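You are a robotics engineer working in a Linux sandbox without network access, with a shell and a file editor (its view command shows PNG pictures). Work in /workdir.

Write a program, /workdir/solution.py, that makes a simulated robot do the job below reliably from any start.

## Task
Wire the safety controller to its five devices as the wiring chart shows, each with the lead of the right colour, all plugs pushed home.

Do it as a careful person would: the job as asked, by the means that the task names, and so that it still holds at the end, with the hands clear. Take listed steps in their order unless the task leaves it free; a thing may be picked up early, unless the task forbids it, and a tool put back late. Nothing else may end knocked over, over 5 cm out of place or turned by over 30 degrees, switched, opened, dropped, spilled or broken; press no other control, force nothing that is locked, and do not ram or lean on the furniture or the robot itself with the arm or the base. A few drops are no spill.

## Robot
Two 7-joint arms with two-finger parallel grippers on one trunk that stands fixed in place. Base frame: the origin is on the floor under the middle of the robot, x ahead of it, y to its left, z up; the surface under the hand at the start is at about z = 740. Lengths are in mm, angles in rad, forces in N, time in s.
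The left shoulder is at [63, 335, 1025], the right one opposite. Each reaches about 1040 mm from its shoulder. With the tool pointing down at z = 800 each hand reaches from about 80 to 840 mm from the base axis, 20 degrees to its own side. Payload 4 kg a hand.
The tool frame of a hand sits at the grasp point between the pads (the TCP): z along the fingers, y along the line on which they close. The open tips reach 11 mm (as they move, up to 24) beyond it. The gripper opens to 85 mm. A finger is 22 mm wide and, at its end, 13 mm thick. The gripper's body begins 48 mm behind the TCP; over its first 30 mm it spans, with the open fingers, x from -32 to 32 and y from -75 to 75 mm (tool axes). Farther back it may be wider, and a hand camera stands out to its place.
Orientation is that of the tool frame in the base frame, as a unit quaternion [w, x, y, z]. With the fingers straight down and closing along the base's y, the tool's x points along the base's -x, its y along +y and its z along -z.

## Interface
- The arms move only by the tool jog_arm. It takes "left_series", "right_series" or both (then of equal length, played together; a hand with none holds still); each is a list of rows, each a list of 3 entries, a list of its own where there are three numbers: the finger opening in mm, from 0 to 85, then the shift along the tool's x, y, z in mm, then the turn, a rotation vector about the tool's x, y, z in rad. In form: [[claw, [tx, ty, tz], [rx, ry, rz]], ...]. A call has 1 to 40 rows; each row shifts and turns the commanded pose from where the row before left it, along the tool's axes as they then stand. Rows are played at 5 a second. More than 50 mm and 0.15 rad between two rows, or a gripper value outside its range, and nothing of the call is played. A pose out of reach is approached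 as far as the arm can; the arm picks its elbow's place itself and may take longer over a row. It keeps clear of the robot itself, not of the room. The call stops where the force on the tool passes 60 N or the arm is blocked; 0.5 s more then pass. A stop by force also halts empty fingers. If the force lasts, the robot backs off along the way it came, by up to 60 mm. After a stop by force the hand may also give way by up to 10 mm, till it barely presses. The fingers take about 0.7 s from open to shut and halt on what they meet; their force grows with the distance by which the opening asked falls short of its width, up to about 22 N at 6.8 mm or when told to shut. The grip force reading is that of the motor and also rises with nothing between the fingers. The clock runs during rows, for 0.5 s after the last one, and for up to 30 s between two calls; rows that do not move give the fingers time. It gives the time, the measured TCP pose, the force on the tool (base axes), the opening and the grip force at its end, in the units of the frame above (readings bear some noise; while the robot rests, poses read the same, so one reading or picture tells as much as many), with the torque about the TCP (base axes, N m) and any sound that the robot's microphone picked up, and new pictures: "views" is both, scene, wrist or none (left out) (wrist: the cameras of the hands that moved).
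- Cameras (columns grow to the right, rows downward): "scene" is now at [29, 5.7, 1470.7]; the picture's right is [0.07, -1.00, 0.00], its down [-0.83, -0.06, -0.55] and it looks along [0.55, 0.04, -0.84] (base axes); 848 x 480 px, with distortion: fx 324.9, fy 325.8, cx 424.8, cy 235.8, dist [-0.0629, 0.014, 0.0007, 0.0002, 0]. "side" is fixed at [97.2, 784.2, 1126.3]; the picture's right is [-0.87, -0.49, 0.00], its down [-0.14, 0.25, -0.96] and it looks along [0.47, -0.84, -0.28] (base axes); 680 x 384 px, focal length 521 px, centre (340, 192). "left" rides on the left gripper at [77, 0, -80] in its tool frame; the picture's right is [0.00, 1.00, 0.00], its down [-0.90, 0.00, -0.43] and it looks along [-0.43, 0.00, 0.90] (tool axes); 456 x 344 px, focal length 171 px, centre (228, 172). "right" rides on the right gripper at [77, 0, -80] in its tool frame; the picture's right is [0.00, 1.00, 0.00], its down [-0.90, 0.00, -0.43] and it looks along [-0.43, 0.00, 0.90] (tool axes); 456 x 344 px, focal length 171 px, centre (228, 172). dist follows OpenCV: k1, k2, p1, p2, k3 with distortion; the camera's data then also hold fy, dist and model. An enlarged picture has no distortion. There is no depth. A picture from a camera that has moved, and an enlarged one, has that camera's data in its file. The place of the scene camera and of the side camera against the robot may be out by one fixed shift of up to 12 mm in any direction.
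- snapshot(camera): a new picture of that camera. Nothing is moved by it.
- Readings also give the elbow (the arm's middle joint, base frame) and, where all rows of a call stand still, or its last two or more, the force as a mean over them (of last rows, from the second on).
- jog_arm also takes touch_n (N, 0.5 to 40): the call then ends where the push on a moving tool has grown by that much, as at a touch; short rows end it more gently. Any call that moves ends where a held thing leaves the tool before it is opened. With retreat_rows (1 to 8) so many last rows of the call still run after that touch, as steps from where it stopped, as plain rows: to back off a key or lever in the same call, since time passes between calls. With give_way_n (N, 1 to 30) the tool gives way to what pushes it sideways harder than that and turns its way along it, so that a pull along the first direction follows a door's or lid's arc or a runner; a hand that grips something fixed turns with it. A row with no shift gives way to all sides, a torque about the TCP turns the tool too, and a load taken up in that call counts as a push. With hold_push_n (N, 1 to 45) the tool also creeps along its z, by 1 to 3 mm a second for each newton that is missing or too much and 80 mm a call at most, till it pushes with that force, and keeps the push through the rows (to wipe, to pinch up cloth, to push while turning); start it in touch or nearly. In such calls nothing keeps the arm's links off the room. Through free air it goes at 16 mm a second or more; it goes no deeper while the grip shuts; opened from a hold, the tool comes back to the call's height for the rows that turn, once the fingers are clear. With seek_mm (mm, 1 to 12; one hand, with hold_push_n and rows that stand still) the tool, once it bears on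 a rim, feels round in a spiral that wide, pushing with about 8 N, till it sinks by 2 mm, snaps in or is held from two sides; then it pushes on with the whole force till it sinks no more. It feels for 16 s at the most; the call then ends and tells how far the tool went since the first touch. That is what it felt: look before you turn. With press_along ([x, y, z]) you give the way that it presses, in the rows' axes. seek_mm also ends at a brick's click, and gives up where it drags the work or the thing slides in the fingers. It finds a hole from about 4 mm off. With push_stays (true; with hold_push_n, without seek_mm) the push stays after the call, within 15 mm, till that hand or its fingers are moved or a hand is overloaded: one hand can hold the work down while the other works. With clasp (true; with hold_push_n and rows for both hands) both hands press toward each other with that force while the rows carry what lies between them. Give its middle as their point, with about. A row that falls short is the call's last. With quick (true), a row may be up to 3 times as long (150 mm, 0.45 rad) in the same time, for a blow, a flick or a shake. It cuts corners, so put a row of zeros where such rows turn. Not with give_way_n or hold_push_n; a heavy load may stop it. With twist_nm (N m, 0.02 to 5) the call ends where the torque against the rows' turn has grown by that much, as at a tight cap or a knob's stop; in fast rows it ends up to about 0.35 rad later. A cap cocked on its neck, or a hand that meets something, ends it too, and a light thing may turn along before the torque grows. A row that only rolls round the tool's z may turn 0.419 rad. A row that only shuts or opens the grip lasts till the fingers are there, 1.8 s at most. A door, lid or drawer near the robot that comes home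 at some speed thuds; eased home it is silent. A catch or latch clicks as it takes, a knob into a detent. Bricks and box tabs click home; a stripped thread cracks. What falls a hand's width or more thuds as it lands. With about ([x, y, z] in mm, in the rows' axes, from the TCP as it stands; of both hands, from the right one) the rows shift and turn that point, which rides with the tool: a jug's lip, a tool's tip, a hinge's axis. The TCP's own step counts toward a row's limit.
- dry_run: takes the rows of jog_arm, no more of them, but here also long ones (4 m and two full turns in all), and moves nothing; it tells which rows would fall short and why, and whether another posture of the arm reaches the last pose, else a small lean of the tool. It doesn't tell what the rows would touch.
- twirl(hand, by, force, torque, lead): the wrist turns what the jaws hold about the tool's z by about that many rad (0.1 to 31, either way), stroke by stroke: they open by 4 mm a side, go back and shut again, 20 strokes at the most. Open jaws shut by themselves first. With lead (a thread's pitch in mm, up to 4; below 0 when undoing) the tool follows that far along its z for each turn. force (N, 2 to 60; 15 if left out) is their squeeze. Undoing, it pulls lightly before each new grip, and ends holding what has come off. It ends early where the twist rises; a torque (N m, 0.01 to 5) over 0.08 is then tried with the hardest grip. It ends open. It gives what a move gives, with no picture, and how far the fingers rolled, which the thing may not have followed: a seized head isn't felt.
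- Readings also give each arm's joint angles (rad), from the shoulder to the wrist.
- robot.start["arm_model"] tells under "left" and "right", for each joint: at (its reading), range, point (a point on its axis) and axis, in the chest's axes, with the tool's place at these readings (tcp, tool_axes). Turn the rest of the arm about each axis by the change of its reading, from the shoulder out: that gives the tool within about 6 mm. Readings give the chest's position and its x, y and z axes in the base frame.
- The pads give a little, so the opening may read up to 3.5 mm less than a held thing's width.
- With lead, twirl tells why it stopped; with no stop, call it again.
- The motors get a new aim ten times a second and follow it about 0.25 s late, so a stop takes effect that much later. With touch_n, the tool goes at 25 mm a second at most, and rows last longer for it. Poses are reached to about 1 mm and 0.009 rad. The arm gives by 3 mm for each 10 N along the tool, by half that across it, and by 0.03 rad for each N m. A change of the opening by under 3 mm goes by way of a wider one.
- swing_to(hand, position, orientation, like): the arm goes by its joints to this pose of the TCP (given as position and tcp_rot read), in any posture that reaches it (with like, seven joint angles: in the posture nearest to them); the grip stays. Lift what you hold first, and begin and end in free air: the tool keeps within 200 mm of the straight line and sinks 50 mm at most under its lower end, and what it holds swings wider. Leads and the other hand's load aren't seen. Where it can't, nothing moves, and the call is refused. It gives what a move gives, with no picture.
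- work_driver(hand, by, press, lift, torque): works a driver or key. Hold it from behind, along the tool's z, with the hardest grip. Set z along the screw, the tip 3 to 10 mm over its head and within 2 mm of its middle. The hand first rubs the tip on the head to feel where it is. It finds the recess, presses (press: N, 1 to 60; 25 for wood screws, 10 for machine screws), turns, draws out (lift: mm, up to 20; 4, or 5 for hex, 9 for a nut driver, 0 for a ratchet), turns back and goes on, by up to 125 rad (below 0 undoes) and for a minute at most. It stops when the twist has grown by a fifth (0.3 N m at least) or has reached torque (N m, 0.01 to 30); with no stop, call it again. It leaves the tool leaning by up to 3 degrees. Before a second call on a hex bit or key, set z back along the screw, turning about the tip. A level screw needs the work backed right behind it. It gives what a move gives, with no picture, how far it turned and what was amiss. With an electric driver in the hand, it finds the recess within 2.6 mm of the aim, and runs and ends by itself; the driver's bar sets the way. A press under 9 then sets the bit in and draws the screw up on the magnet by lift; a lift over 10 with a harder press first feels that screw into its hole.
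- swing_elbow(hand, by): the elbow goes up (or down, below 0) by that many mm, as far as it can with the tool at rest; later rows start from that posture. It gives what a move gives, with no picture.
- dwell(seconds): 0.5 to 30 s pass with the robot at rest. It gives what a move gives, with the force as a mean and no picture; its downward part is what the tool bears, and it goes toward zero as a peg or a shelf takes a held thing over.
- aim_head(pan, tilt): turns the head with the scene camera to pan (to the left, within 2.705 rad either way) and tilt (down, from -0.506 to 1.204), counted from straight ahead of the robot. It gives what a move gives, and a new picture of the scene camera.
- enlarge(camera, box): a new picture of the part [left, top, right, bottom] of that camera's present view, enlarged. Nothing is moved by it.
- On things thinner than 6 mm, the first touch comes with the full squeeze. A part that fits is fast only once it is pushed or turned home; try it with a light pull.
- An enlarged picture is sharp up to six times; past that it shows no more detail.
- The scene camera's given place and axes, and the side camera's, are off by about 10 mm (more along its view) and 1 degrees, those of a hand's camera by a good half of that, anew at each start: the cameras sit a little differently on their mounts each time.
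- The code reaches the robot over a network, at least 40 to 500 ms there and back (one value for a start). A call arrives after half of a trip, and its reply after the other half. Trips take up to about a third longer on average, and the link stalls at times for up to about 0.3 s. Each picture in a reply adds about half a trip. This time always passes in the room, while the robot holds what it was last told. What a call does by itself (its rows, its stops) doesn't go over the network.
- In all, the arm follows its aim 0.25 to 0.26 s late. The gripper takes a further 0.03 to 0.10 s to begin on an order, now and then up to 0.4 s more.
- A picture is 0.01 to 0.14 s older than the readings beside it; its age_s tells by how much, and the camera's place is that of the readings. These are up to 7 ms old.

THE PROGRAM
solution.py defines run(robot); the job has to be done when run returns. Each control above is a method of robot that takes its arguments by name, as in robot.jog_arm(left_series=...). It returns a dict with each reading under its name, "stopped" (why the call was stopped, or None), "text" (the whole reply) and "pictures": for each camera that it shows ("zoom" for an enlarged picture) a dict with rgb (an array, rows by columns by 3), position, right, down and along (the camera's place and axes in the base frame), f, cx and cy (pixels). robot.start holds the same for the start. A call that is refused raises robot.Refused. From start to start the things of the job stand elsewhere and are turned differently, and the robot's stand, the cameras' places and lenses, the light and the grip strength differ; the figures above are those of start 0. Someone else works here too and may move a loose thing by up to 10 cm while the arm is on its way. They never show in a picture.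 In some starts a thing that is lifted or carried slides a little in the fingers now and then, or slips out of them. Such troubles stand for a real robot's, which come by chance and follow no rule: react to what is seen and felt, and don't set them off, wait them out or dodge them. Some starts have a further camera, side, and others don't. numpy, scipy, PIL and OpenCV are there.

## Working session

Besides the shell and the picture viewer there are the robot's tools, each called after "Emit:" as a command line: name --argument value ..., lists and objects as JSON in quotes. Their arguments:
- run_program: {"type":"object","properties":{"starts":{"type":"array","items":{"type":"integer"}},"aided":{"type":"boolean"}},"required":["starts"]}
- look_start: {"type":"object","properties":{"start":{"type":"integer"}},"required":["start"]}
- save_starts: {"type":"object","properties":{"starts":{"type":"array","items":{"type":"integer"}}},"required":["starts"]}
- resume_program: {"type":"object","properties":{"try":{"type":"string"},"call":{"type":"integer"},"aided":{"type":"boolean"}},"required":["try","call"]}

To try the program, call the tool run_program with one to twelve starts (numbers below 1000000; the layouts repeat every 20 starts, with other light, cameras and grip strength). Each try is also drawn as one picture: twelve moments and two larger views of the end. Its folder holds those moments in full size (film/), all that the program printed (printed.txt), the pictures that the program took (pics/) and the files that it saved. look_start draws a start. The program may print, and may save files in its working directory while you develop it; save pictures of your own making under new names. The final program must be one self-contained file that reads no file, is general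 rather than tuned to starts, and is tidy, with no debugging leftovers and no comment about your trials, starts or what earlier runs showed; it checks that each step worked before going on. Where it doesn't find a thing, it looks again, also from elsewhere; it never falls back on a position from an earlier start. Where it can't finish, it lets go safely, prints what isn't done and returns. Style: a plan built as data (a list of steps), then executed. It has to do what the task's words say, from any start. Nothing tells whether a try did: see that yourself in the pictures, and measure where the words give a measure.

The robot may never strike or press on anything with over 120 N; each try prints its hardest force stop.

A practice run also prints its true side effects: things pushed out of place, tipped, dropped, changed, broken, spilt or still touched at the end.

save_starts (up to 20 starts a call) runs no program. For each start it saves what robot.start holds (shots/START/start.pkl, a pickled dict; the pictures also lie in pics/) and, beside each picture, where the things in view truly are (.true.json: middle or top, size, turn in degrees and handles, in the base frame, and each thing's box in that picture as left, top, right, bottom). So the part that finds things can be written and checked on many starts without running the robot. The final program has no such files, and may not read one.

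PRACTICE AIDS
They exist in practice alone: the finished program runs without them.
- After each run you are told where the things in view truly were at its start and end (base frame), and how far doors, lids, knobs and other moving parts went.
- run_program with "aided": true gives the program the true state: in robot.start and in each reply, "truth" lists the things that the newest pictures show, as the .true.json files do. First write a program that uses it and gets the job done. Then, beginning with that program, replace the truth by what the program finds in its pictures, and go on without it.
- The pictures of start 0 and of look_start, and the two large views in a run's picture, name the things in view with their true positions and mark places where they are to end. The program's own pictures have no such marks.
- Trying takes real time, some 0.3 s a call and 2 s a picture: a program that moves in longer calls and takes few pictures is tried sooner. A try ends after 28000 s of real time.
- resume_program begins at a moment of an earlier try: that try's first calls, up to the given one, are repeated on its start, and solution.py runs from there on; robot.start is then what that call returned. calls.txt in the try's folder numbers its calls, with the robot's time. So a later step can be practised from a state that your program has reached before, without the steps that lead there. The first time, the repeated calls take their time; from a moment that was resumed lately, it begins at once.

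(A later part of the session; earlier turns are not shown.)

```bash
cd /workdir && cat src/g_job.py
```

```text
# ---------------------------------------------------------------- the job

Step = namedtuple("Step", "text action arguments")
# How a plug is carried: by way of which places along the rail, and how high above the table.
Route = namedtuple("Route", "detour height")

HEAD_POSES = ((0.0, 0.9), (0.15, 0.8), (-0.15, 1.0))
# Views of the sockets for the left hand, mirrored for the right: place in the rail frame, yaw, pitch.
SURVEY_POSES = (((-140, 70, 130), 0.0, 0.55), ((-90, 100, 75), -0.6, 0.45), ((-90, 30, 75), 0.5, 0.45),
                ((-110, 80, 40), 0.0, 0.8), ((-60, 120, 60), 0.0, 0.2))
# Views of a plug, the steepest first: the tool's place ahead of it, its height over the sockets, its pitch.
LOOK_POSES = ((20, 165, 0.0), (-15, 140, 0.0), (-45, 120, 0.1), (-80, 100, 0.2))
INSPECTIONS = (("left", (0, 1)), ("left", (2, 3, 4)), ("right", (5, 6, 7)), ("right", (8, 9)))
SEARCH_PLACES = [np.array(place, float) for place in product((-90, -230), (330, 130, -70, -270, -430))]
FAINT_PLUG = 0.35
CLEAR_PLUG = 0.62
ATTEMPTS = 9
SORTING_ATTEMPTS = 4
WITHDRAWAL = 115.0
BETWEEN_PLUGS = 22.0
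ROUNDS = 4


class Job:
    def __init__(self, robot):
        self.robot = robot
        self.hands = {side: Hand(robot, side) for side in SIDES}
        self.survey = self.head_picture = None
        self.leads = []
        self.seated = {}
        self.pressed = set()
        self.failures = {colour: [] for colour in COLOURS}
        self.doubts = []

    @property
    def rail(self):
        return self.survey.rail

    def use(self, side):
        """The hand of that side, with the other one out of its way."""
        for hand in self.hands.values():
            if hand.side != side:
                hand.park()
        return self.hands.get(side)

    def clear_hands(self):
        self.use(None)

    def let_go(self):
        for hand in self.hands.values():
            if not hand.parked:
                with suppress(Trouble, self.robot.Refused):
                    hand.withdraw(BY_PLUG.opening, -hand.aim_axes[:, 2], WITHDRAWAL)

    # Looking

    def enlarged(self, camera, view, points):
        uv = view.project(points)
        box = np.concatenate([np.clip(uv.min(0), 0, view.size - 20), np.clip(uv.max(0), 20, view.size)])
        return self.robot.enlarge(camera=camera, box=[int(v) for v in box.round()])["pictures"]["zoom"]

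    def head_view(self, points):
        self.clear_hands()
        return self.survey.view("scene", self.enlarged("scene", self.survey.view("scene", self.head_picture), points))

    def find_rail(self, pan, tilt):
        self.head_picture = self.robot.aim_head(pan=pan, tilt=tilt)["pictures"]["scene"]
        guess = controller_guess(View(self.head_picture))
        if guess is None:
            raise Trouble("the controller is not in sight")
        self.survey = Survey(guess)
        self.survey.add("scene", self.head_view(guess.corners([0, 50], [-380, 300], [-50, 90])).picture)
        if not self.survey.shots:
            raise Trouble("the sockets are not in sight")

    def measure_rail(self):
        for side, sign in SIDES.items():
            hand = self.use(side)
            for (x, y, z), yaw, pitch in SURVEY_POSES:
                hand.travel(self.rail.point(x, sign * y - 30, z), tool_axes(sign * yaw, pitch), rest=2, views="wrist")
                self.survey.add(side, hand.reply["pictures"][side])
        self.survey.polish()
        log('rail', self.rail.pose * [1, 1, 1, 57.3], self.survey.misfit, [''.join(map(str, f)) for _, _, f in self.survey.shots])  # DEV
        keep('survey', dict(full=self.head_picture, shots=self.survey.shots, errors=self.survey.errors, pose=self.rail.pose))  # DEV
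        if self.survey.misfit > 1.5 or min(len(self.survey.sightings(side)) for side in SIDES) < 2:
            raise Trouble("the views of the sockets don't agree")

    def study_chart(self):
        chart = self.head_view(chart_plane(self.rail, *np.meshgrid([300.0, -370], [-40.0, 300])).reshape(-1, 3))
        faces = self.head_view(self.rail.corners([0], [-350, 270], [-50, 50]))
        self.leads = read_chart(chart, faces, self.rail)

    def overview(self):
        """Plan views of the table and of the sockets' level."""
        rail = self.rail
        views = [self.head_view(np.concatenate([rail.corners([-345, 10], ys, [-50]), rail.corners([0], ys, [35])]))
                 for ys in ([-70, 450], [-530, -10])]
        keep('over', dict(pics=[v.picture for v in views]))  # DEV
        return Ground(views, rail, (-345, 10), (-530, 450)), Ground(views, rail, (-120, 15), (-345, 265), level=0.0)

    def loose_count(self, lead):
        return sum(socket not in self.seated for socket in lead.sockets)

    def loose_plugs(self, ground, lead):
        return ground.rough_plugs(lead.colour)[:self.loose_count(lead)] if self.loose_count(lead) else []

    def view_from_above(self, place, side, xs, ys, level):
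        """An enlarged view of that part of a level, by the hand of that side if it reaches; None if neither does."""
        rail = self.rail
        for (ahead, height, pitch), arm in product(LOOK_POSES, sorted(SIDES, key=lambda arm: arm != side)):
            position = rail.point(place[0] + ahead, place[1], height)
            if leeway(arm, position, rail.yaw, pitch) > 0:
                hand = self.use(arm)
                hand.opening = 0.0
                hand.travel(position, tool_axes(rail.yaw, pitch), rest=2, views="wrist")
                whole = self.survey.view(arm, hand.reply["pictures"][arm])
                self.last_arm = arm  # DEV
                return self.survey.view(arm, self.enlarged(arm, whole, rail.corners(xs, ys, [level])))
        return None

    def gaps(self):
        """{socket: how far its plug stands out} for the plugs that were put in and can be made out from above."""
        gaps = {}
        for side, sockets in INSPECTIONS:
            filled, y = [k for k in sockets if k in self.seated], round(SOCKET_Y[list(sockets)].mean())
            area = (-120, 15), (y - 110, y + 110)
            view = filled and self.view_from_above((-30, y), side, *area, level=0.0)
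            if view:
                ground = Ground([view], self.rail, *area, level=0.0)
                keep('gap', dict(side=self.last_arm, pic=view.picture, area=area, seated=dict(self.seated), sockets=sockets))  # DEV
                gaps.update({k: ground.plug_in_socket(self.seated[k], k) for k in filled})
        log('  gaps', gaps)  # DEV
        return {socket: gap for socket, gap in gaps.items() if gap is not None}

    def believes(self, plug):
        """A faint plug may be a knot or a gleam: each attempt that was made on it counts against it."""
        attempts = sum(np.linalg.norm(plug.place - place) < 35 for place in self.doubts)
        return plug.place[0] < -10 and plug.score > min(FAINT_PLUG + 0.12 * attempts, CLEAR_PLUG)

    def look_from_above(self, colour, place, side):
        """The best loose plug of that colour around the place, or None."""
        rail, (x, y) = self.rail, np.round(place)
        xs, ys = (x - 165, min(x + 85, 10)), (y - 150, y + 150)
        view = self.view_from_above(place, side, xs, ys, LYING)
        if view is None:
            return None
        ground = Ground([view], rail, xs, ys)
        seated = [rail.point(SEATED_AT, SOCKET_Y[k], 0.0) for k, name in self.seated.items() if name == colour]
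        in_sockets = [rail.local(view.hit(view.project(point), rail.table + PLUG_HALF))[:2] for point in seated]
        plugs = [plug for plug in ground.plugs(colour, place, 140.0) if self.believes(plug)
                 and all(np.linalg.norm(plug.place - seen) > 14 for seen in in_sockets)]
        keep('near', dict(side=self.last_arm, pic=view.picture, xs=xs, ys=ys, colour=colour, place=place, seated=dict(self.seated), failures=list(self.failures[colour])))  # DEV
        log('  look', self.last_arm, place, [(p.place, round(p.yaw, 2), round(p.score, 2)) for p in plugs])  # DEV
        if not plugs:
            return None
        plug = max(plugs, key=lambda plug: plug.score - np.linalg.norm(plug.place - place) / 120)
        return Spot(ground, plug, rail, self.seated, self.failures[colour])

    def places_to_look(self, lead, goal, plugs):
        """Of the overview's likeliest plugs the one on the goal's side, till none is left; then all over the table."""
        while plugs:
            plug = (max if goal.leftmost else min)(plugs[:self.loose_count(lead)], key=lambda plug: plug.place[1])
            plugs = [other for other in plugs if other is not plug]
            yield plug.place, plug.yaw
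        yield from ((place, 0.0) for place in SEARCH_PLACES)

    def find_plug(self, lead, goal, plugs):
        """A close view of the plug for this goal."""
        for place, yaw in self.places_to_look(lead, goal, plugs):
            side = max(SIDES, key=lambda arm: carrying_leeway(self.rail, arm, place, yaw, goal))
            spot = self.look_from_above(lead.colour, place, side)
            if spot and np.linalg.norm(spot.plug.place - place) > 35:
                spot = self.look_from_above(lead.colour, spot.plug.place, side)
            if spot:
                return spot
        self.doubts.clear()
        raise NotFound(f"no loose {lead.colour} plug is in sight")

    # Handling

    def take_hold(self, hand, hold):
        """Comes down with the fingers shut, so that they pass between the cables, and opens just above the lead.

        If a finger lands on something, it opens wider.
        """
        position, axes = tool_pose(self.rail, hold)
        hand.opening = 0.0
        hand.travel(position + 75 * UP, axes, step=25)
        hand.move(position + (hold.grip.entry - hold.gap) * UP, step=6, touch_n=5)
        hand.grip(hold.grip.opening)
        if hand.move(position, step=4, touch_n=5) and hand.position[2] > position[2] + 2.5:
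            log('  wider', hand.position - position)  # DEV
            hand.move(position + (hold.grip.entry - hold.gap + 2) * UP, step=6)
            hand.grip(hold.grip.opening + 14)
            hand.move(position, step=4, touch_n=5)
        log('  down', hand.position - position)  # DEV
        if hand.position[2] - position[2] + hold.gap > 10:
            raise Trouble("a finger landed on something")
        hand.grip(0.0)
        if not hold.grip.widths[0] < hand.width < hold.grip.widths[1]:
            raise Trouble(f"the fingers closed to {hand.width} mm")

    def put_down(self, hand, position, axes, grip):
        if hand.aim[2] > position[2] + 20:
            hand.follow([(np.append(position[:2], hand.aim[2]), axes), (position + 15 * UP, axes)], step=20, touch_n=7)
        hand.move(np.append(hand.aim[:2], position[2]), step=4, touch_n=5)
        hand.withdraw(grip.opening + 8, UP, WITHDRAWAL)

    def drawing_path(self, way):
        poses = [] if way.end is way.hold else [tool_pose(self.rail, hold) for hold in (way.hold, way.end)]
        return [(position + 8 * UP, axes) for position, axes in poses]

    def draw(self, hand, way):
        """Draws the lead out low, beneath the cables that hang from the sockets."""
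        path = self.drawing_path(way)
        stopped = path and hand.follow(path, step=10, touch_n=4)
        if stopped or not way.carries:
            self.put_down(hand, *tool_pose(self.rail, way.end), way.hold.grip)
        if stopped:
            raise Trouble("the lead caught on something")

    def seat(self, socket, plug_in_tool=np.array([0, 0, 20.0])):
        """The tool's pose when the plug that it holds is home."""
        axes = tool_axes(self.rail.yaw, BY_PLUG.pitch)
        return self.rail.point(SEATED_AT + GRIP_AT, SOCKET_Y[socket], 0.0) - axes @ plug_in_tool, axes

    def destination(self, way, goal, **held):
        if goal.socket is None:
            return tool_pose(self.rail, way.hold._replace(place=np.array([BAY_X, goal.y]), yaw=0.0))
        return self.seat(goal.socket, **held)

    def carry_path(self, way, route, end, axes):
        """Up and towards the rail, so that no cable goes taut, across above the other leads, and down again."""
        rail = self.rail
        start, start_axes = tool_pose(rail, way.end)
        (x, y, _), (end_x, end_y, _) = rail.local(start), rail.local(end)
        level = route.height + FINGER_TIP - SOCKET_HEIGHT
        return ([(start + 50 * UP, start_axes),
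                 (rail.point(max(x - 20, min(x + 90, -105)), y + np.clip(end_y - y, -35, 35), level), start_axes)]
                + [(rail.point(end_x - 45, stop, level), axes) for stop in (*route.detour, end_y)]
                + [(end - 22 * rail.axes[:, 0] + 30 * UP, axes)])

    def carry(self, hand, way, path):
        """Takes the plug along the path; where its lead catches, the plug is laid back."""
        stopped = hand.follow(path, step=20, touch_n=4)
        if hand.width < BY_PLUG.widths[0] - 3:
            raise Slipped("the plug slipped out of the fingers")
        if stopped:
            self.put_down(hand, *tool_pose(self.rail, way.end), BY_PLUG)
            raise Trouble("the lead caught on something")

    def push_home(self, hand, socket):
        """Pushes till the plug snaps in. One that sticks is rocked about the socket's mouth, and then tried afresh."""
        start, axes, mouth, inward = hand.aim, hand.aim_axes, self.rail.socket(socket), self.rail.axes[:, 0]
        for _ in range(2):
            snapped = hand.press(inward, 18, hand.still(2), seek_mm=5)
            log('  depth', self.rail.local(hand.position) - self.rail.local(start), snapped)  # DEV
            nose_up = 1 if hand.position[2] > start[2] else -1
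            for tilt in (0.0, 0.1, 0.1, -0.2, -0.1):
                if not snapped:
                    rock = turn(-nose_up * tilt * self.rail.axes[:, 1])
                    rows = hand.rows([(mouth + rock @ (hand.aim - mouth), rock @ hand.aim_axes)], 10, 0.03)
                    snapped = hand.press(inward, 22, rows + hand.still(3))
                    log('  rock', tilt * nose_up, self.rail.local(hand.position) - self.rail.local(start), snapped)  # DEV
            hand.press(inward, 1, hand.still(5))
            if snapped:
                return True
            hand.move(hand.aim - 22 * inward, step=5)
            hand.move(start + ((hand.aim - start) @ inward) * inward, axes, step=5)
        return False

    def leave_plug(self, hand, colour, socket):
        self.seated[socket] = colour
        hand.withdraw(BETWEEN_PLUGS, -hand.aim_axes[:, 2], WITHDRAWAL)

    def finish_plug(self, hand, colour, socket, spare_pose):
        """Pushes the plug home and leaves it there, or else lays it down at the spare pose."""
        if not self.push_home(hand, socket):
            self.seated.pop(socket, None)
            hand.move(hand.aim - 20 * self.rail.axes[:, 0] + 60 * UP, step=15, touch_n=7)
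            self.put_down(hand, *spare_pose, BY_PLUG)
            raise Trouble("the plug did not snap in")
        self.leave_plug(hand, colour, socket)

    def deliver(self, hand, way, route, colour, goal):
        """Takes the plug that the hand has just gripped to its goal."""
        held = hand.axes.T @ (self.rail.point(*way.hold.place, LYING) - hand.position) * [1, 0, 1]
        end, axes = self.destination(way, goal, plug_in_tool=held)
        self.draw(hand, way)
        self.carry(hand, way, self.carry_path(way, route, end, axes))
        if goal.socket is None:
            self.put_down(hand, end, axes, BY_PLUG)
        elif hand.move(end - 17 * self.rail.axes[:, 0], step=6, rest=1, touch_n=8):
            hand.move(end - 45 * self.rail.axes[:, 0] + 60 * UP, step=12, touch_n=7)
            self.put_down(hand, *tool_pose(self.rail, way.end), BY_PLUG)
            raise Trouble("something is in the way at the socket")
        else:
            self.finish_plug(hand, colour, goal.socket, tool_pose(self.rail, way.end))

    def press_home(self, colour, socket, gap):
        """Grips a plug that seems to stand out of its socket and pushes it home, unless it withstands a light pull."""
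        seat, axes = self.seat(socket, np.array([0, 0, 16.0]))
        hand = self.use(max(SIDES, key=lambda arm: leeway(arm, seat, self.rail.yaw, BY_PLUG.pitch)))
        position = seat - max(gap, 0.0) * self.rail.axes[:, 0]
        hand.opening = BETWEEN_PLUGS
        hand.travel(position - 110 * axes[:, 2], axes)
        hand.move(position, step=8, touch_n=5)
        hand.grip(0.0)
        if not BY_PLUG.widths[0] < hand.width < BY_PLUG.widths[1]:
            raise Trouble(f"the fingers closed to {hand.width} mm")
        log('  pressed', colour, socket, gap)  # DEV
        if hand.move(hand.aim - 7 * self.rail.axes[:, 0], step=1, touch_n=6):
            self.leave_plug(hand, colour, socket)
        else:
            spare = self.rail.point(-130.0, SOCKET_Y[socket], FINGER_TIP + 3 - SOCKET_HEIGHT)
            self.finish_plug(hand, colour, socket, (spare, axes))
        self.pressed.add(socket)

    def routes(self, spot, lead, goal, plugs):
        """The routes for carrying the plug, the best first. A low one disturbs least the leads that cross its cable."""
        begun = goal.socket is None or any(k in self.seated for k in lead.sockets)
        heights = [LOW_CARRY] if spot.threaded else [CARRY_HEIGHTS[begun], LOW_CARRY]
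        finished = [other for other in self.leads if all(k in self.seated for k in other.sockets)]
        beyond = None if begun or len(plugs) < 2 else towing_goal(places_from_left(plugs[:2]), goal, finished)
        return [Route(*route) for route in product([()] if beyond is None else [(beyond,), ()], heights)]

    def best_way(self, spot, goal, routes, shifts):
        """The cheapest way that the arm can really go, and the route for carrying the plug."""
        for way in spot.ways(goal, shifts)[:10]:
            hand, (start, axes) = self.use(way.side), tool_pose(self.rail, way.hold)
            path = [(start + 75 * UP, axes), (start, axes)] + self.drawing_path(way)
            if not way.carries and hand.reaches(path):
                return way, None
            for route in routes if way.carries else ():
                end = self.destination(way, goal)
                if hand.reaches(path + self.carry_path(way, route, *end) + [end]):
                    return way, route
        raise Trouble(f"the {spot.plug.colour} plug is out of reach")

    def bring(self, lead, goal, attempts):
        """Takes one plug of the lead to its goal, after shifting it to a better place where need be."""
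        shifts, spot, way = 0, None, None
        for _ in range(attempts):
            try:
                if spot is None:
                    table, sockets = self.overview()
                    gap = None if goal.socket is None else sockets.plug_in_socket(lead.colour, goal.socket)
                    if gap is not None:
                        return self.press_home(lead.colour, goal.socket, gap)
                    plugs = table.rough_plugs(lead.colour)[:4]
                    spot = self.find_plug(lead, goal, plugs)
                if spot.plug.score < CLEAR_PLUG:
                    self.doubts.append(spot.plug.place)
                way, route = self.best_way(spot, goal, self.routes(spot, lead, goal, plugs), shifts)
                log('==', lead.colour, goal.socket, spot.plug.place.round(), '%.2f' % spot.plug.yaw, 'Carry' if way.carries else 'Shift', way.side[0], '%.1f' % way.cost, 'plug' if way.hold.grip is BY_PLUG else 'nose' if way.hold.grip is BY_NOSE else 'cable%d' % np.linalg.norm(way.hold.place - spot.plug.place), way.hold.gap, ('h%d' % route.height + ''.join(' via%d' % v for v in route.detour)) if route else '', (way.end.place - way.hold.place, '%.2f' % (way.end.yaw - way.hold.yaw)) if way.end is not way.hold else '')  # DEV
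                hand = self.use(way.side)
                self.take_hold(hand, way.hold)
                if way.carries:
                    return self.deliver(hand, way, route, lead.colour, goal)
                shifts += 1
                self.draw(hand, way)
                spot, way = self.look_from_above(lead.colour, (way.plug_place + spot.plug.place) / 2, way.side), None
            except NotFound:
                raise
            except Trouble as trouble:
                log('  trouble', trouble)  # DEV
                print(f"Setback with the {lead.colour} lead: {trouble}.")
                if way and not isinstance(trouble, Slipped):
                    self.failures[lead.colour].append(way.hold.place)
                spot = way = None
                self.let_go()
                if goal.socket in self.seated:
                    return None
        raise Trouble("the plug could not be brought there")

    # Planning

    def looking_plan(self, head_pose):
        return [Step("take the hands out of view", self.clear_hands, ()),
                Step("find the controller and the devices", self.find_rail, head_pose),
                Step("measure the sockets", self.measure_rail, ()),
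                Step("read the chart", self.study_chart, ())]

    def sorting(self):
        table = self.overview()[0]
        return Sorting(self.leads, {lead: lying(table, self.loose_plugs(table, lead)) for lead in self.leads}, table)

    def sorting_plan(self):
        """The steps that move leads away from where the others will come to hang."""
        aside = self.sorting().aside()
        log('order aside', {lead.colour: int(y) for lead, y in aside.items()})  # DEV
        return [Step(f"lay the {lead.colour} lead aside", self.bring, (lead, goal, SORTING_ATTEMPTS))
                for lead, inner in aside.items() for goal in bay_goals(inner)]

    def wiring_plan(self):
        """The steps that are still needed, going by a fresh look at the sockets and the table."""
        for socket in sockets_seen(self.head_view(self.rail.corners([0], [-350, 270], [-50, 50])), self.rail, 3):
            log('  empty', socket) if socket in self.seated else None  # DEV
            self.seated.pop(socket, None)
            self.pressed.discard(socket)
        plan = [Step(f"press the {self.seated[socket]} plug home", self.press_home, (self.seated[socket], socket, gap))
                for socket, gap in self.gaps().items() if gap > (6.0 if socket in self.pressed else 2.6)]
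        sorting = self.sorting()
        for lead in sorting.order():
            for goal in socket_goals(lead, sorting.loose[lead].plugs):
                if goal.socket not in self.seated:
                    where = "the controller" if goal.socket in PORTS else "its device"
                    plan.append(Step(f"plug the {lead.colour} lead into {where}", self.bring, (lead, goal, ATTEMPTS)))
        log('order', [s.text.split()[2][0] + str(getattr(s.arguments[1], 'socket', '!')) for s in plan])  # DEV
        return plan


def carry_out(job, plan):
    """Runs the steps in turn; returns whether all of them worked."""
    worked = True
    for step in plan:
        try:
            step.action(*step.arguments)
        except (Trouble, job.robot.Refused) as trouble:
            log('  FAILED', step.text, trouble)  # DEV
            print(f"Could not {step.text} this time: {trouble}.")
            job.let_go()
            worked = False
    return worked


def insist(job, plan):
    """Runs steps that depend on each other, each twice at the most; returns whether it got through."""
    return all(carry_out(job, [step]) or carry_out(job, [step]) for step in plan)


def run(robot):
    job = Job(robot)
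    try:
        if not any(insist(job, job.looking_plan(head_pose)) for head_pose in HEAD_POSES):
            raise Trouble("without the sockets and the chart no lead can be plugged in")
        carry_out(job, job.sorting_plan())
        plan = job.wiring_plan()
        for _ in range(ROUNDS):
            if plan:
                carry_out(job, plan)
                plan = job.wiring_plan()
        for step in plan:
            print(f"Not done: {step.text}.")
        if not plan:
            print("All five leads are wired and their plugs are home.")
    except (Trouble, robot.Refused) as trouble:
        print(f"The wiring is not finished: {trouble}.")
        job.let_go()
    insist(job, [Step("take the hands clear", job.clear_hands, ())])
```

```bash
cd /workdir && cat dev/devlog.py; sed -n 1,10p runs/032_start206/calls.txt; echo ...; awk 'NR>380 && NR<520' runs/032_start206/calls.txt | cut -c1-170; ls runs/032_start206/pics | sed -n '1,5p;400,470p'
```

```text
import pickle
np.set_printoptions(suppress=True, precision=1, linewidth=200)
LOG = open('log.txt', 'w')
COUNT = [0]
def log(*a):
    print(*a, file=LOG, flush=True)
def keep(name, thing):
    if name != 'survey':
        COUNT[0] += 1; name = f'{name}{COUNT[0]:03d}'; log('  kept', name)
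    pickle.dump(thing, open(name + '.pkl', 'wb'))
1 4.5 s jog_arm
2 5.5 s swing_to
3 7.4 s jog_arm
4 9.6 s swing_to
5 10.9 s aim_head
6 11.3 s enlarge
7 20.4 s jog_arm
8 27.5 s jog_arm
9 31.0 s jog_arm
10 33.8 s jog_arm
...
381 1082.3 s jog_arm
382 1082.6 s enlarge
383 1083.6 s dry_run
384 1088.0 s jog_arm
385 1091.1 s jog_arm
386 1093.0 s jog_arm
387 1094.8 s jog_arm
388 1096.5 s jog_arm
389 1110.0 s jog_arm
390 1112.1 s jog_arm
391 1116.6 s jog_arm
392 1118.3 s jog_arm
393 1120.0 s jog_arm
394 1126.0 s jog_arm
395 1127.9 s jog_arm
396 1131.2 s jog_arm
397 1132.2 s swing_to
398 1132.4 s enlarge
399 1132.8 s enlarge
400 1138.4 s jog_arm
401 1138.8 s enlarge
402 1141.7 s jog_arm
403 1142.0 s enlarge
404 1145.0 s jog_arm
405 1145.3 s enlarge
406 1148.6 s jog_arm
407 1148.9 s enlarge
408 1152.0 s jog_arm
409 1152.3 s enlarge
410 1155.3 s jog_arm
411 1161.3 s jog_arm
412 1163.0 s jog_arm
413 1166.3 s jog_arm
414 1167.5 s swing_to
415 1167.7 s enlarge
416 1168.1 s enlarge
417 1174.3 s jog_arm
418 1174.6 s enlarge
419 1177.5 s jog_arm
420 1177.8 s enlarge
421 1180.8 s jog_arm
422 1181.2 s enlarge
423 1185.1 s jog_arm
424 1191.1 s jog_arm
425 1193.0 s jog_arm
426 1196.0 s jog_arm
427 1197.1 s swing_to
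428 1197.3 s enlarge
429 1197.6 s enlarge
430 1203.2 s jog_arm
431 1203.5 s enlarge
432 1206.3 s jog_arm
433 1206.6 s enlarge
434 1209.4 s jog_arm
435 1209.8 s enlarge
436 1213.9 s jog_arm
437 1219.9 s jog_arm
438 1221.6 s jog_arm
439 1224.6 s jog_arm
440 1225.6 s swing_to
441 1225.9 s enlarge
442 1226.2 s enlarge
443 1233.1 s jog_arm
444 1233.4 s enlarge
445 1236.4 s jog_arm
446 1236.7 s enlarge
447 1239.4 s jog_arm
448 1239.8 s enlarge
449 1242.5 s jog_arm
450 1242.8 s enlarge
451 1246.2 s jog_arm
452 1246.5 s enlarge
453 1249.8 s jog_arm
454 1255.7 s jog_arm
455 1257.7 s jog_arm
456 1261.0 s jog_arm
457 1263.0 s swing_to
458 1263.2 s enlarge
459 1263.5 s enlarge
460 1268.8 s jog_arm
461 1269.1 s enlarge
462 1271.9 s jog_arm
463 1272.2 s enlarge
464 1274.9 s jog_arm
465 1275.2 s enlarge
466 1277.3 s jog_arm
467 1277.6 s enlarge
468 1282.5 s jog_arm
469 1284.3 s swing_to
470 1287.4 s jog_arm
471 1287.7 s enlarge
472 1290.3 s jog_arm
473 1290.6 s enlarge
474 1294.9 s jog_arm
475 1297.0 s swing_to
476 1300.6 s jog_arm
477 1300.9 s enlarge
478 1304.0 s jog_arm
479 1304.4 s enlarge
480 1307.0 s jog_arm
481 1307.3 s enlarge
482 1310.3 s jog_arm
483 1316.3 s jog_arm
484 1318.2 s jog_arm
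485 1320.9 s jog_arm
486 1322.1 s swing_to
487 1322.4 s enlarge
488 1322.7 s enlarge
489 1328.8 s jog_arm
490 1329.2 s enlarge
491 1332.0 s jog_arm
492 1332.3 s enlarge
493 1334.7 s jog_arm
494 1335.0 s enlarge
495 1338.0 s jog_arm
496 1338.3 s enlarge
497 1343.0 s jog_arm
498 1344.2 s swing_to
499 1347.3 s jog_arm
500 1347.7 s enlarge
501 1350.2 s jog_arm
502 1350.5 s enlarge
503 1355.0 s jog_arm
504 1356.8 s swing_to
505 1360.3 s jog_arm
506 1360.6 s enlarge
507 1364.2 s jog_arm
508 1364.6 s enlarge
509 1366.8 s jog_arm
510 1367.1 s enlarge
511 1370.4 s jog_arm
512 1376.4 s jog_arm
513 1378.1 s jog_arm
514 1380.8 s jog_arm
515 1382.0 s swing_to
516 1382.2 s enlarge
517 1382.5 s enlarge
518 1388.4 s jog_arm
519 1388.7 s enlarge
000_left.json
000_left.png
000_right.json
000_right.png
000_scene.json
1238_zoom.png
1241_right.json
1241_right.png
1242_zoom.json
1242_zoom.png
1243_right.json
1243_right.png
1244_zoom.json
1244_zoom.png
1245_right.json
1245_right.png
1246_zoom.json
1246_zoom.png
1252_zoom.json
1252_zoom.png
1253_zoom.json
1253_zoom.png
1254_right.json
1254_right.png
1255_zoom.json
1255_zoom.png
1256_right.json
1256_right.png
1257_zoom.json
1257_zoom.png
1258_right.json
1258_right.png
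1259_zoom.json
1259_zoom.png
1260_right.json
1260_right.png
1261_zoom.json
1261_zoom.png
1264_left.json
1264_left.png
1265_zoom.json
1265_zoom.png
1266_left.json
1266_left.png
1267_zoom.json
1267_zoom.png
1270_right.json
1270_right.png
1271_zoom.json
1271_zoom.png
1272_right.json
1272_right.png
1273_zoom.json
1273_zoom.png
1274_right.json
1274_right.png
1275_zoom.json
1275_zoom.png
1281_zoom.json
1281_zoom.png
1282_zoom.json
1282_zoom.png
1283_right.json
1283_right.png
1284_zoom.json
1284_zoom.png
1285_right.json
1285_right.png
1286_zoom.json
1286_zoom.png
1287_right.json
1287_right.png
1288_zoom.json
1288_zoom.png
1289_right.json
1289_right.png
```

```bash
cd /workdir && cat dev/mont.py; cd runs/032_start206; for n in 398 399 401 403 405 407 409 415 416 418 420 422; do ls pics/${n}_zoom.png; done; python - <<'E'
import cv2, numpy as np
ims=[]
for n in (380,382,399,401,403,405,407,409,416,418,420,422):
    im=cv2.imread(f'pics/{n}_zoom.png')
    if im is None: print('none',n); continue
    print(n, im.shape)
    s=min(480/im.shape[1],360/im.shape[0]); im=cv2.resize(im,None,fx=s,fy=s)
    c=np.zeros((360,480,3),np.uint8); c[:im.shape[0],:im.shape[1]]=im
    cv2.putText(c,str(n),(5,20),0,0.7,(0,255,255),2); ims.append(c)
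while len(ims)%3: ims.append(np.zeros_like(ims[0]))
cv2.imwrite('/workdir/m206.png',np.vstack([np.hstack(ims[i:i+3]) for i in range(0,len(ims),3)]))
E
```

```text
import sys, cv2, numpy as np
def mont(files, out, cols=3, scale=1.0, rot=False):
    ims=[]
    for f in files:
        a=cv2.imread(f) if isinstance(f,str) else f
        if rot and a.shape[1]==456: a=a[::-1,::-1].copy()
        if scale!=1: a=cv2.resize(a,None,fx=scale,fy=scale,interpolation=cv2.INTER_AREA if scale<1 else cv2.INTER_CUBIC)
        if isinstance(f,str): cv2.putText(a,f.split('/')[-1][:-4],(3,14),0,0.45,(0,255,255),1)
        ims.append(a)
    h=max(a.shape[0] for a in ims); w=max(a.shape[1] for a in ims)
    rows=(len(ims)+cols-1)//cols
    M=np.zeros((rows*h,cols*w,3),np.uint8)
    for i,a in enumerate(ims): M[i//cols*h:i//cols*h+a.shape[0], i%cols*w:i%cols*w+a.shape[1]]=a
    cv2.imwrite(out,M)
if __name__=='__main__':
    mont(sys.argv[4:],sys.argv[1],int(sys.argv[2]),float(sys.argv[3]),True)
pics/398_zoom.png
pics/399_zoom.png
pics/401_zoom.png
pics/403_zoom.png
pics/416_zoom.png
none 380
none 382
399 (482, 848, 3)
401 (344, 456, 3)
403 (344, 456, 3)
none 405
none 407
none 409
416 (344, 456, 3)
none 418
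none 420
none 422ls: cannot access 'pics/405_zoom.png': No such file or directory
ls: cannot access 'pics/407_zoom.png': No such file or directory
ls: cannot access 'pics/409_zoom.png': No such file or directory
ls: cannot access 'pics/415_zoom.png': No such file or directory
ls: cannot access 'pics/418_zoom.png': No such file or directory
ls: cannot access 'pics/420_zoom.png': No such file or directory
ls: cannot access 'pics/422_zoom.png': No such file or directory
[ WARN:0@0.024] global loadsave.cpp:275 findDecoder imread_('pics/380_zoom.png'): can't open/read file: check file path/integrity
[ WARN:0@0.025] global loadsave.cpp:275 findDecoder imread_('pics/382_zoom.png'): can't open/read file: check file path/integrity
[ WARN:0@0.077] global loadsave.cpp:275 findDecoder imread_('pics/405_zoom.png'): can't open/read file: check file path/integrity
[ WARN:0@0.077] global loadsave.cpp:275 findDecoder imread_('pics/407_zoom.png'): can't open/read file: check file path/integrity
[ WARN:0@0.077] global loadsave.cpp:275 findDecoder imread_('pics/409_zoom.png'): can't open/read file: check file path/integrity
[ WARN:0@0.088] global loadsave.cpp:275 findDecoder imread_('pics/418_zoom.png'): can't open/read file: check file path/integrity
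[ WARN:0@0.088] global loadsave.cpp:275 findDecoder imread_('pics/420_zoom.png'): can't open/read file: check file path/integrity
[ WARN:0@0.088] global loadsave.cpp:275 findDecoder imread_('pics/422_zoom.png'): can't open/read file: check file path/integrity
```

View /workdir/m206.png

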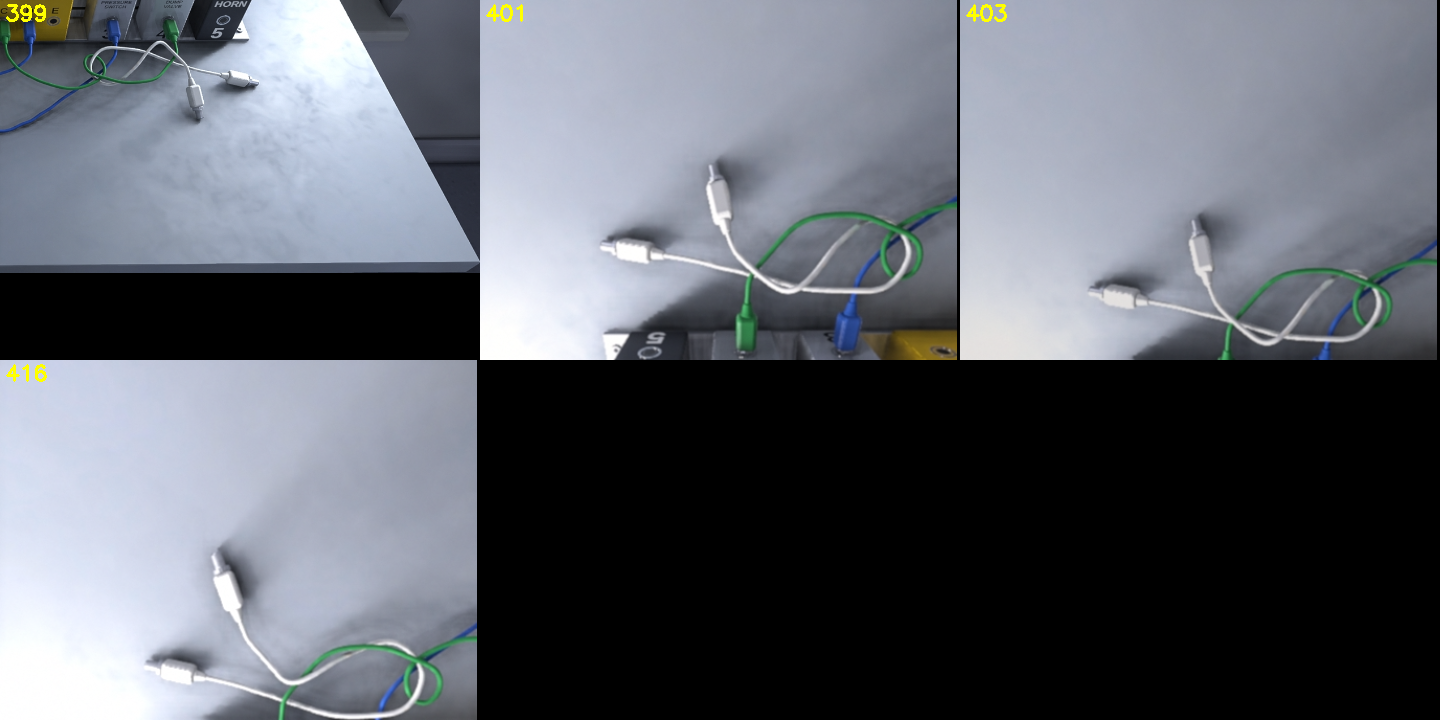

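```bash
cd /workdir && ls runs/032_start206/pics | grep png | sort -n | head -24 | tr '\n' ' '; echo; ls runs/032_start206/pics | grep png | sort -n | tail -32 | tr '\n' ' '; cat runs/032_start206/pics/1246_zoom.json; cat dev/util.py | head -40; awk 'NR>1270' runs/032_start206/calls.txt | tr '\n' ';'
```

```text
000_left.png 000_right.png 000_scene.png 000_side.png 006_scene.png 007_zoom.png 008_left.png 010_left.png 012_left.png 013_left.png 015_left.png 019_right.png 020_right.png 022_right.png 023_right.png 025_right.png 029_zoom.png 030_zoom.png 031_zoom.png 032_zoom.png 033_zoom.png 035_zoom.png 036_right.png 038_zoom.png 
1334_zoom.png 1340_zoom.png 1341_zoom.png 1342_right.png 1343_zoom.png 1344_right.png 1345_zoom.png 1346_right.png 1347_zoom.png 1348_right.png 1349_zoom.png 1352_left.png 1353_zoom.png 1354_left.png 1355_zoom.png 1358_right.png 1359_zoom.png 1360_right.png 1361_zoom.png 1362_right.png 1363_zoom.png 1373_zoom.png 1374_left.png 1375_zoom.png 1378_right.png 1379_zoom.png 1380_right.png 1381_zoom.png 1382_right.png 1383_zoom.png 1386_zoom.png 1387_zoom.png {"position": [563.5, -381.8, 1032.9], "right": [-0.0034, 1.0, -0.0016], "down": [0.903, 0.0037, 0.4297], "along": [0.4298, 0.0, -0.903], "f": 317.9, "cx": 230.8, "cy": 320.1, "age_s": 0.103}import json, cv2, numpy as np
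def load(f):
    c=json.load(open(f[:-4]+'.json')); c={k:(np.array(v,float) if isinstance(v,list) else v) for k,v in c.items()}
    c['rgb']=cv2.imread(f)[:,:,::-1].copy(); return c
def ray(c,u,v):
    d=c['along']+c['right']*(u-c['cx'])/c['f']+c['down']*(v-c['cy'])/c.get('fy',c['f']); return d/np.linalg.norm(d)
def tri(obs):
    A=np.zeros((3,3)); b=np.zeros(3)
    for c,u,v in obs:
        d=ray(c,u,v); M=np.eye(3)-np.outer(d,d); A+=M; b+=M@c['position']
    return np.linalg.solve(A,b)
def onplane(c,u,v,ax,val):
    d=ray(c,u,v); return c['position']+d*(val-c['position'][ax])/d[ax]
1271 2951.0 s jog_arm;1272 2952.9 s swing_to;1273 2953.2 s enlarge;1274 2953.5 s enlarge;1275 2959.4 s jog_arm;1276 2959.7 s enlarge;1277 2962.5 s jog_arm;1278 2962.8 s enlarge;1279 2965.6 s jog_arm;1280 2966.0 s enlarge;1281 2968.3 s jog_arm;1282 2968.7 s enlarge;1283 2973.2 s jog_arm;1284 2974.2 s swing_to;1285 2977.5 s jog_arm;1286 2977.9 s enlarge;1287 2980.4 s jog_arm;1288 2980.8 s enlarge;1289 2984.6 s jog_arm;1290 2985.6 s swing_to;1291 2989.1 s jog_arm;1292 2989.4 s enlarge;1293 2992.8 s jog_arm;1294 2993.1 s enlarge;1295 2995.7 s jog_arm;1296 2996.1 s enlarge;1297 2999.3 s jog_arm;1298 3005.2 s jog_arm;1299 3007.0 s jog_arm;1300 3008.7 s jog_arm;1301 3012.6 s jog_arm;1302 3014.5 s jog_arm;1303 3017.2 s jog_arm;1304 3019.0 s swing_to;1305 3019.3 s enlarge;1306 3023.2 s jog_arm;1307 3023.5 s enlarge;1308 3027.2 s jog_arm;1309 3028.2 s swing_to;1310 3032.1 s jog_arm;1311 3032.5 s enlarge;1312 3034.6 s jog_arm;1313 3034.9 s enlarge;1314 3037.2 s jog_arm;1315 3037.6 s enlarge;1316 3040.6 s jog_arm;1317 3041.9 s swing_to;1318 3042.1 s enlarge;1319 3042.5 s enlarge;
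```

```bash
cd /workdir && python dev/mont.py m206.png 4 0.75 $(for n in 1341 1343 1345 1347 1349 1353 1355 1359 1361 1363 1381 1383; do echo runs/032_start206/pics/${n}_zoom.png; done)
```

```text
(no output)
```

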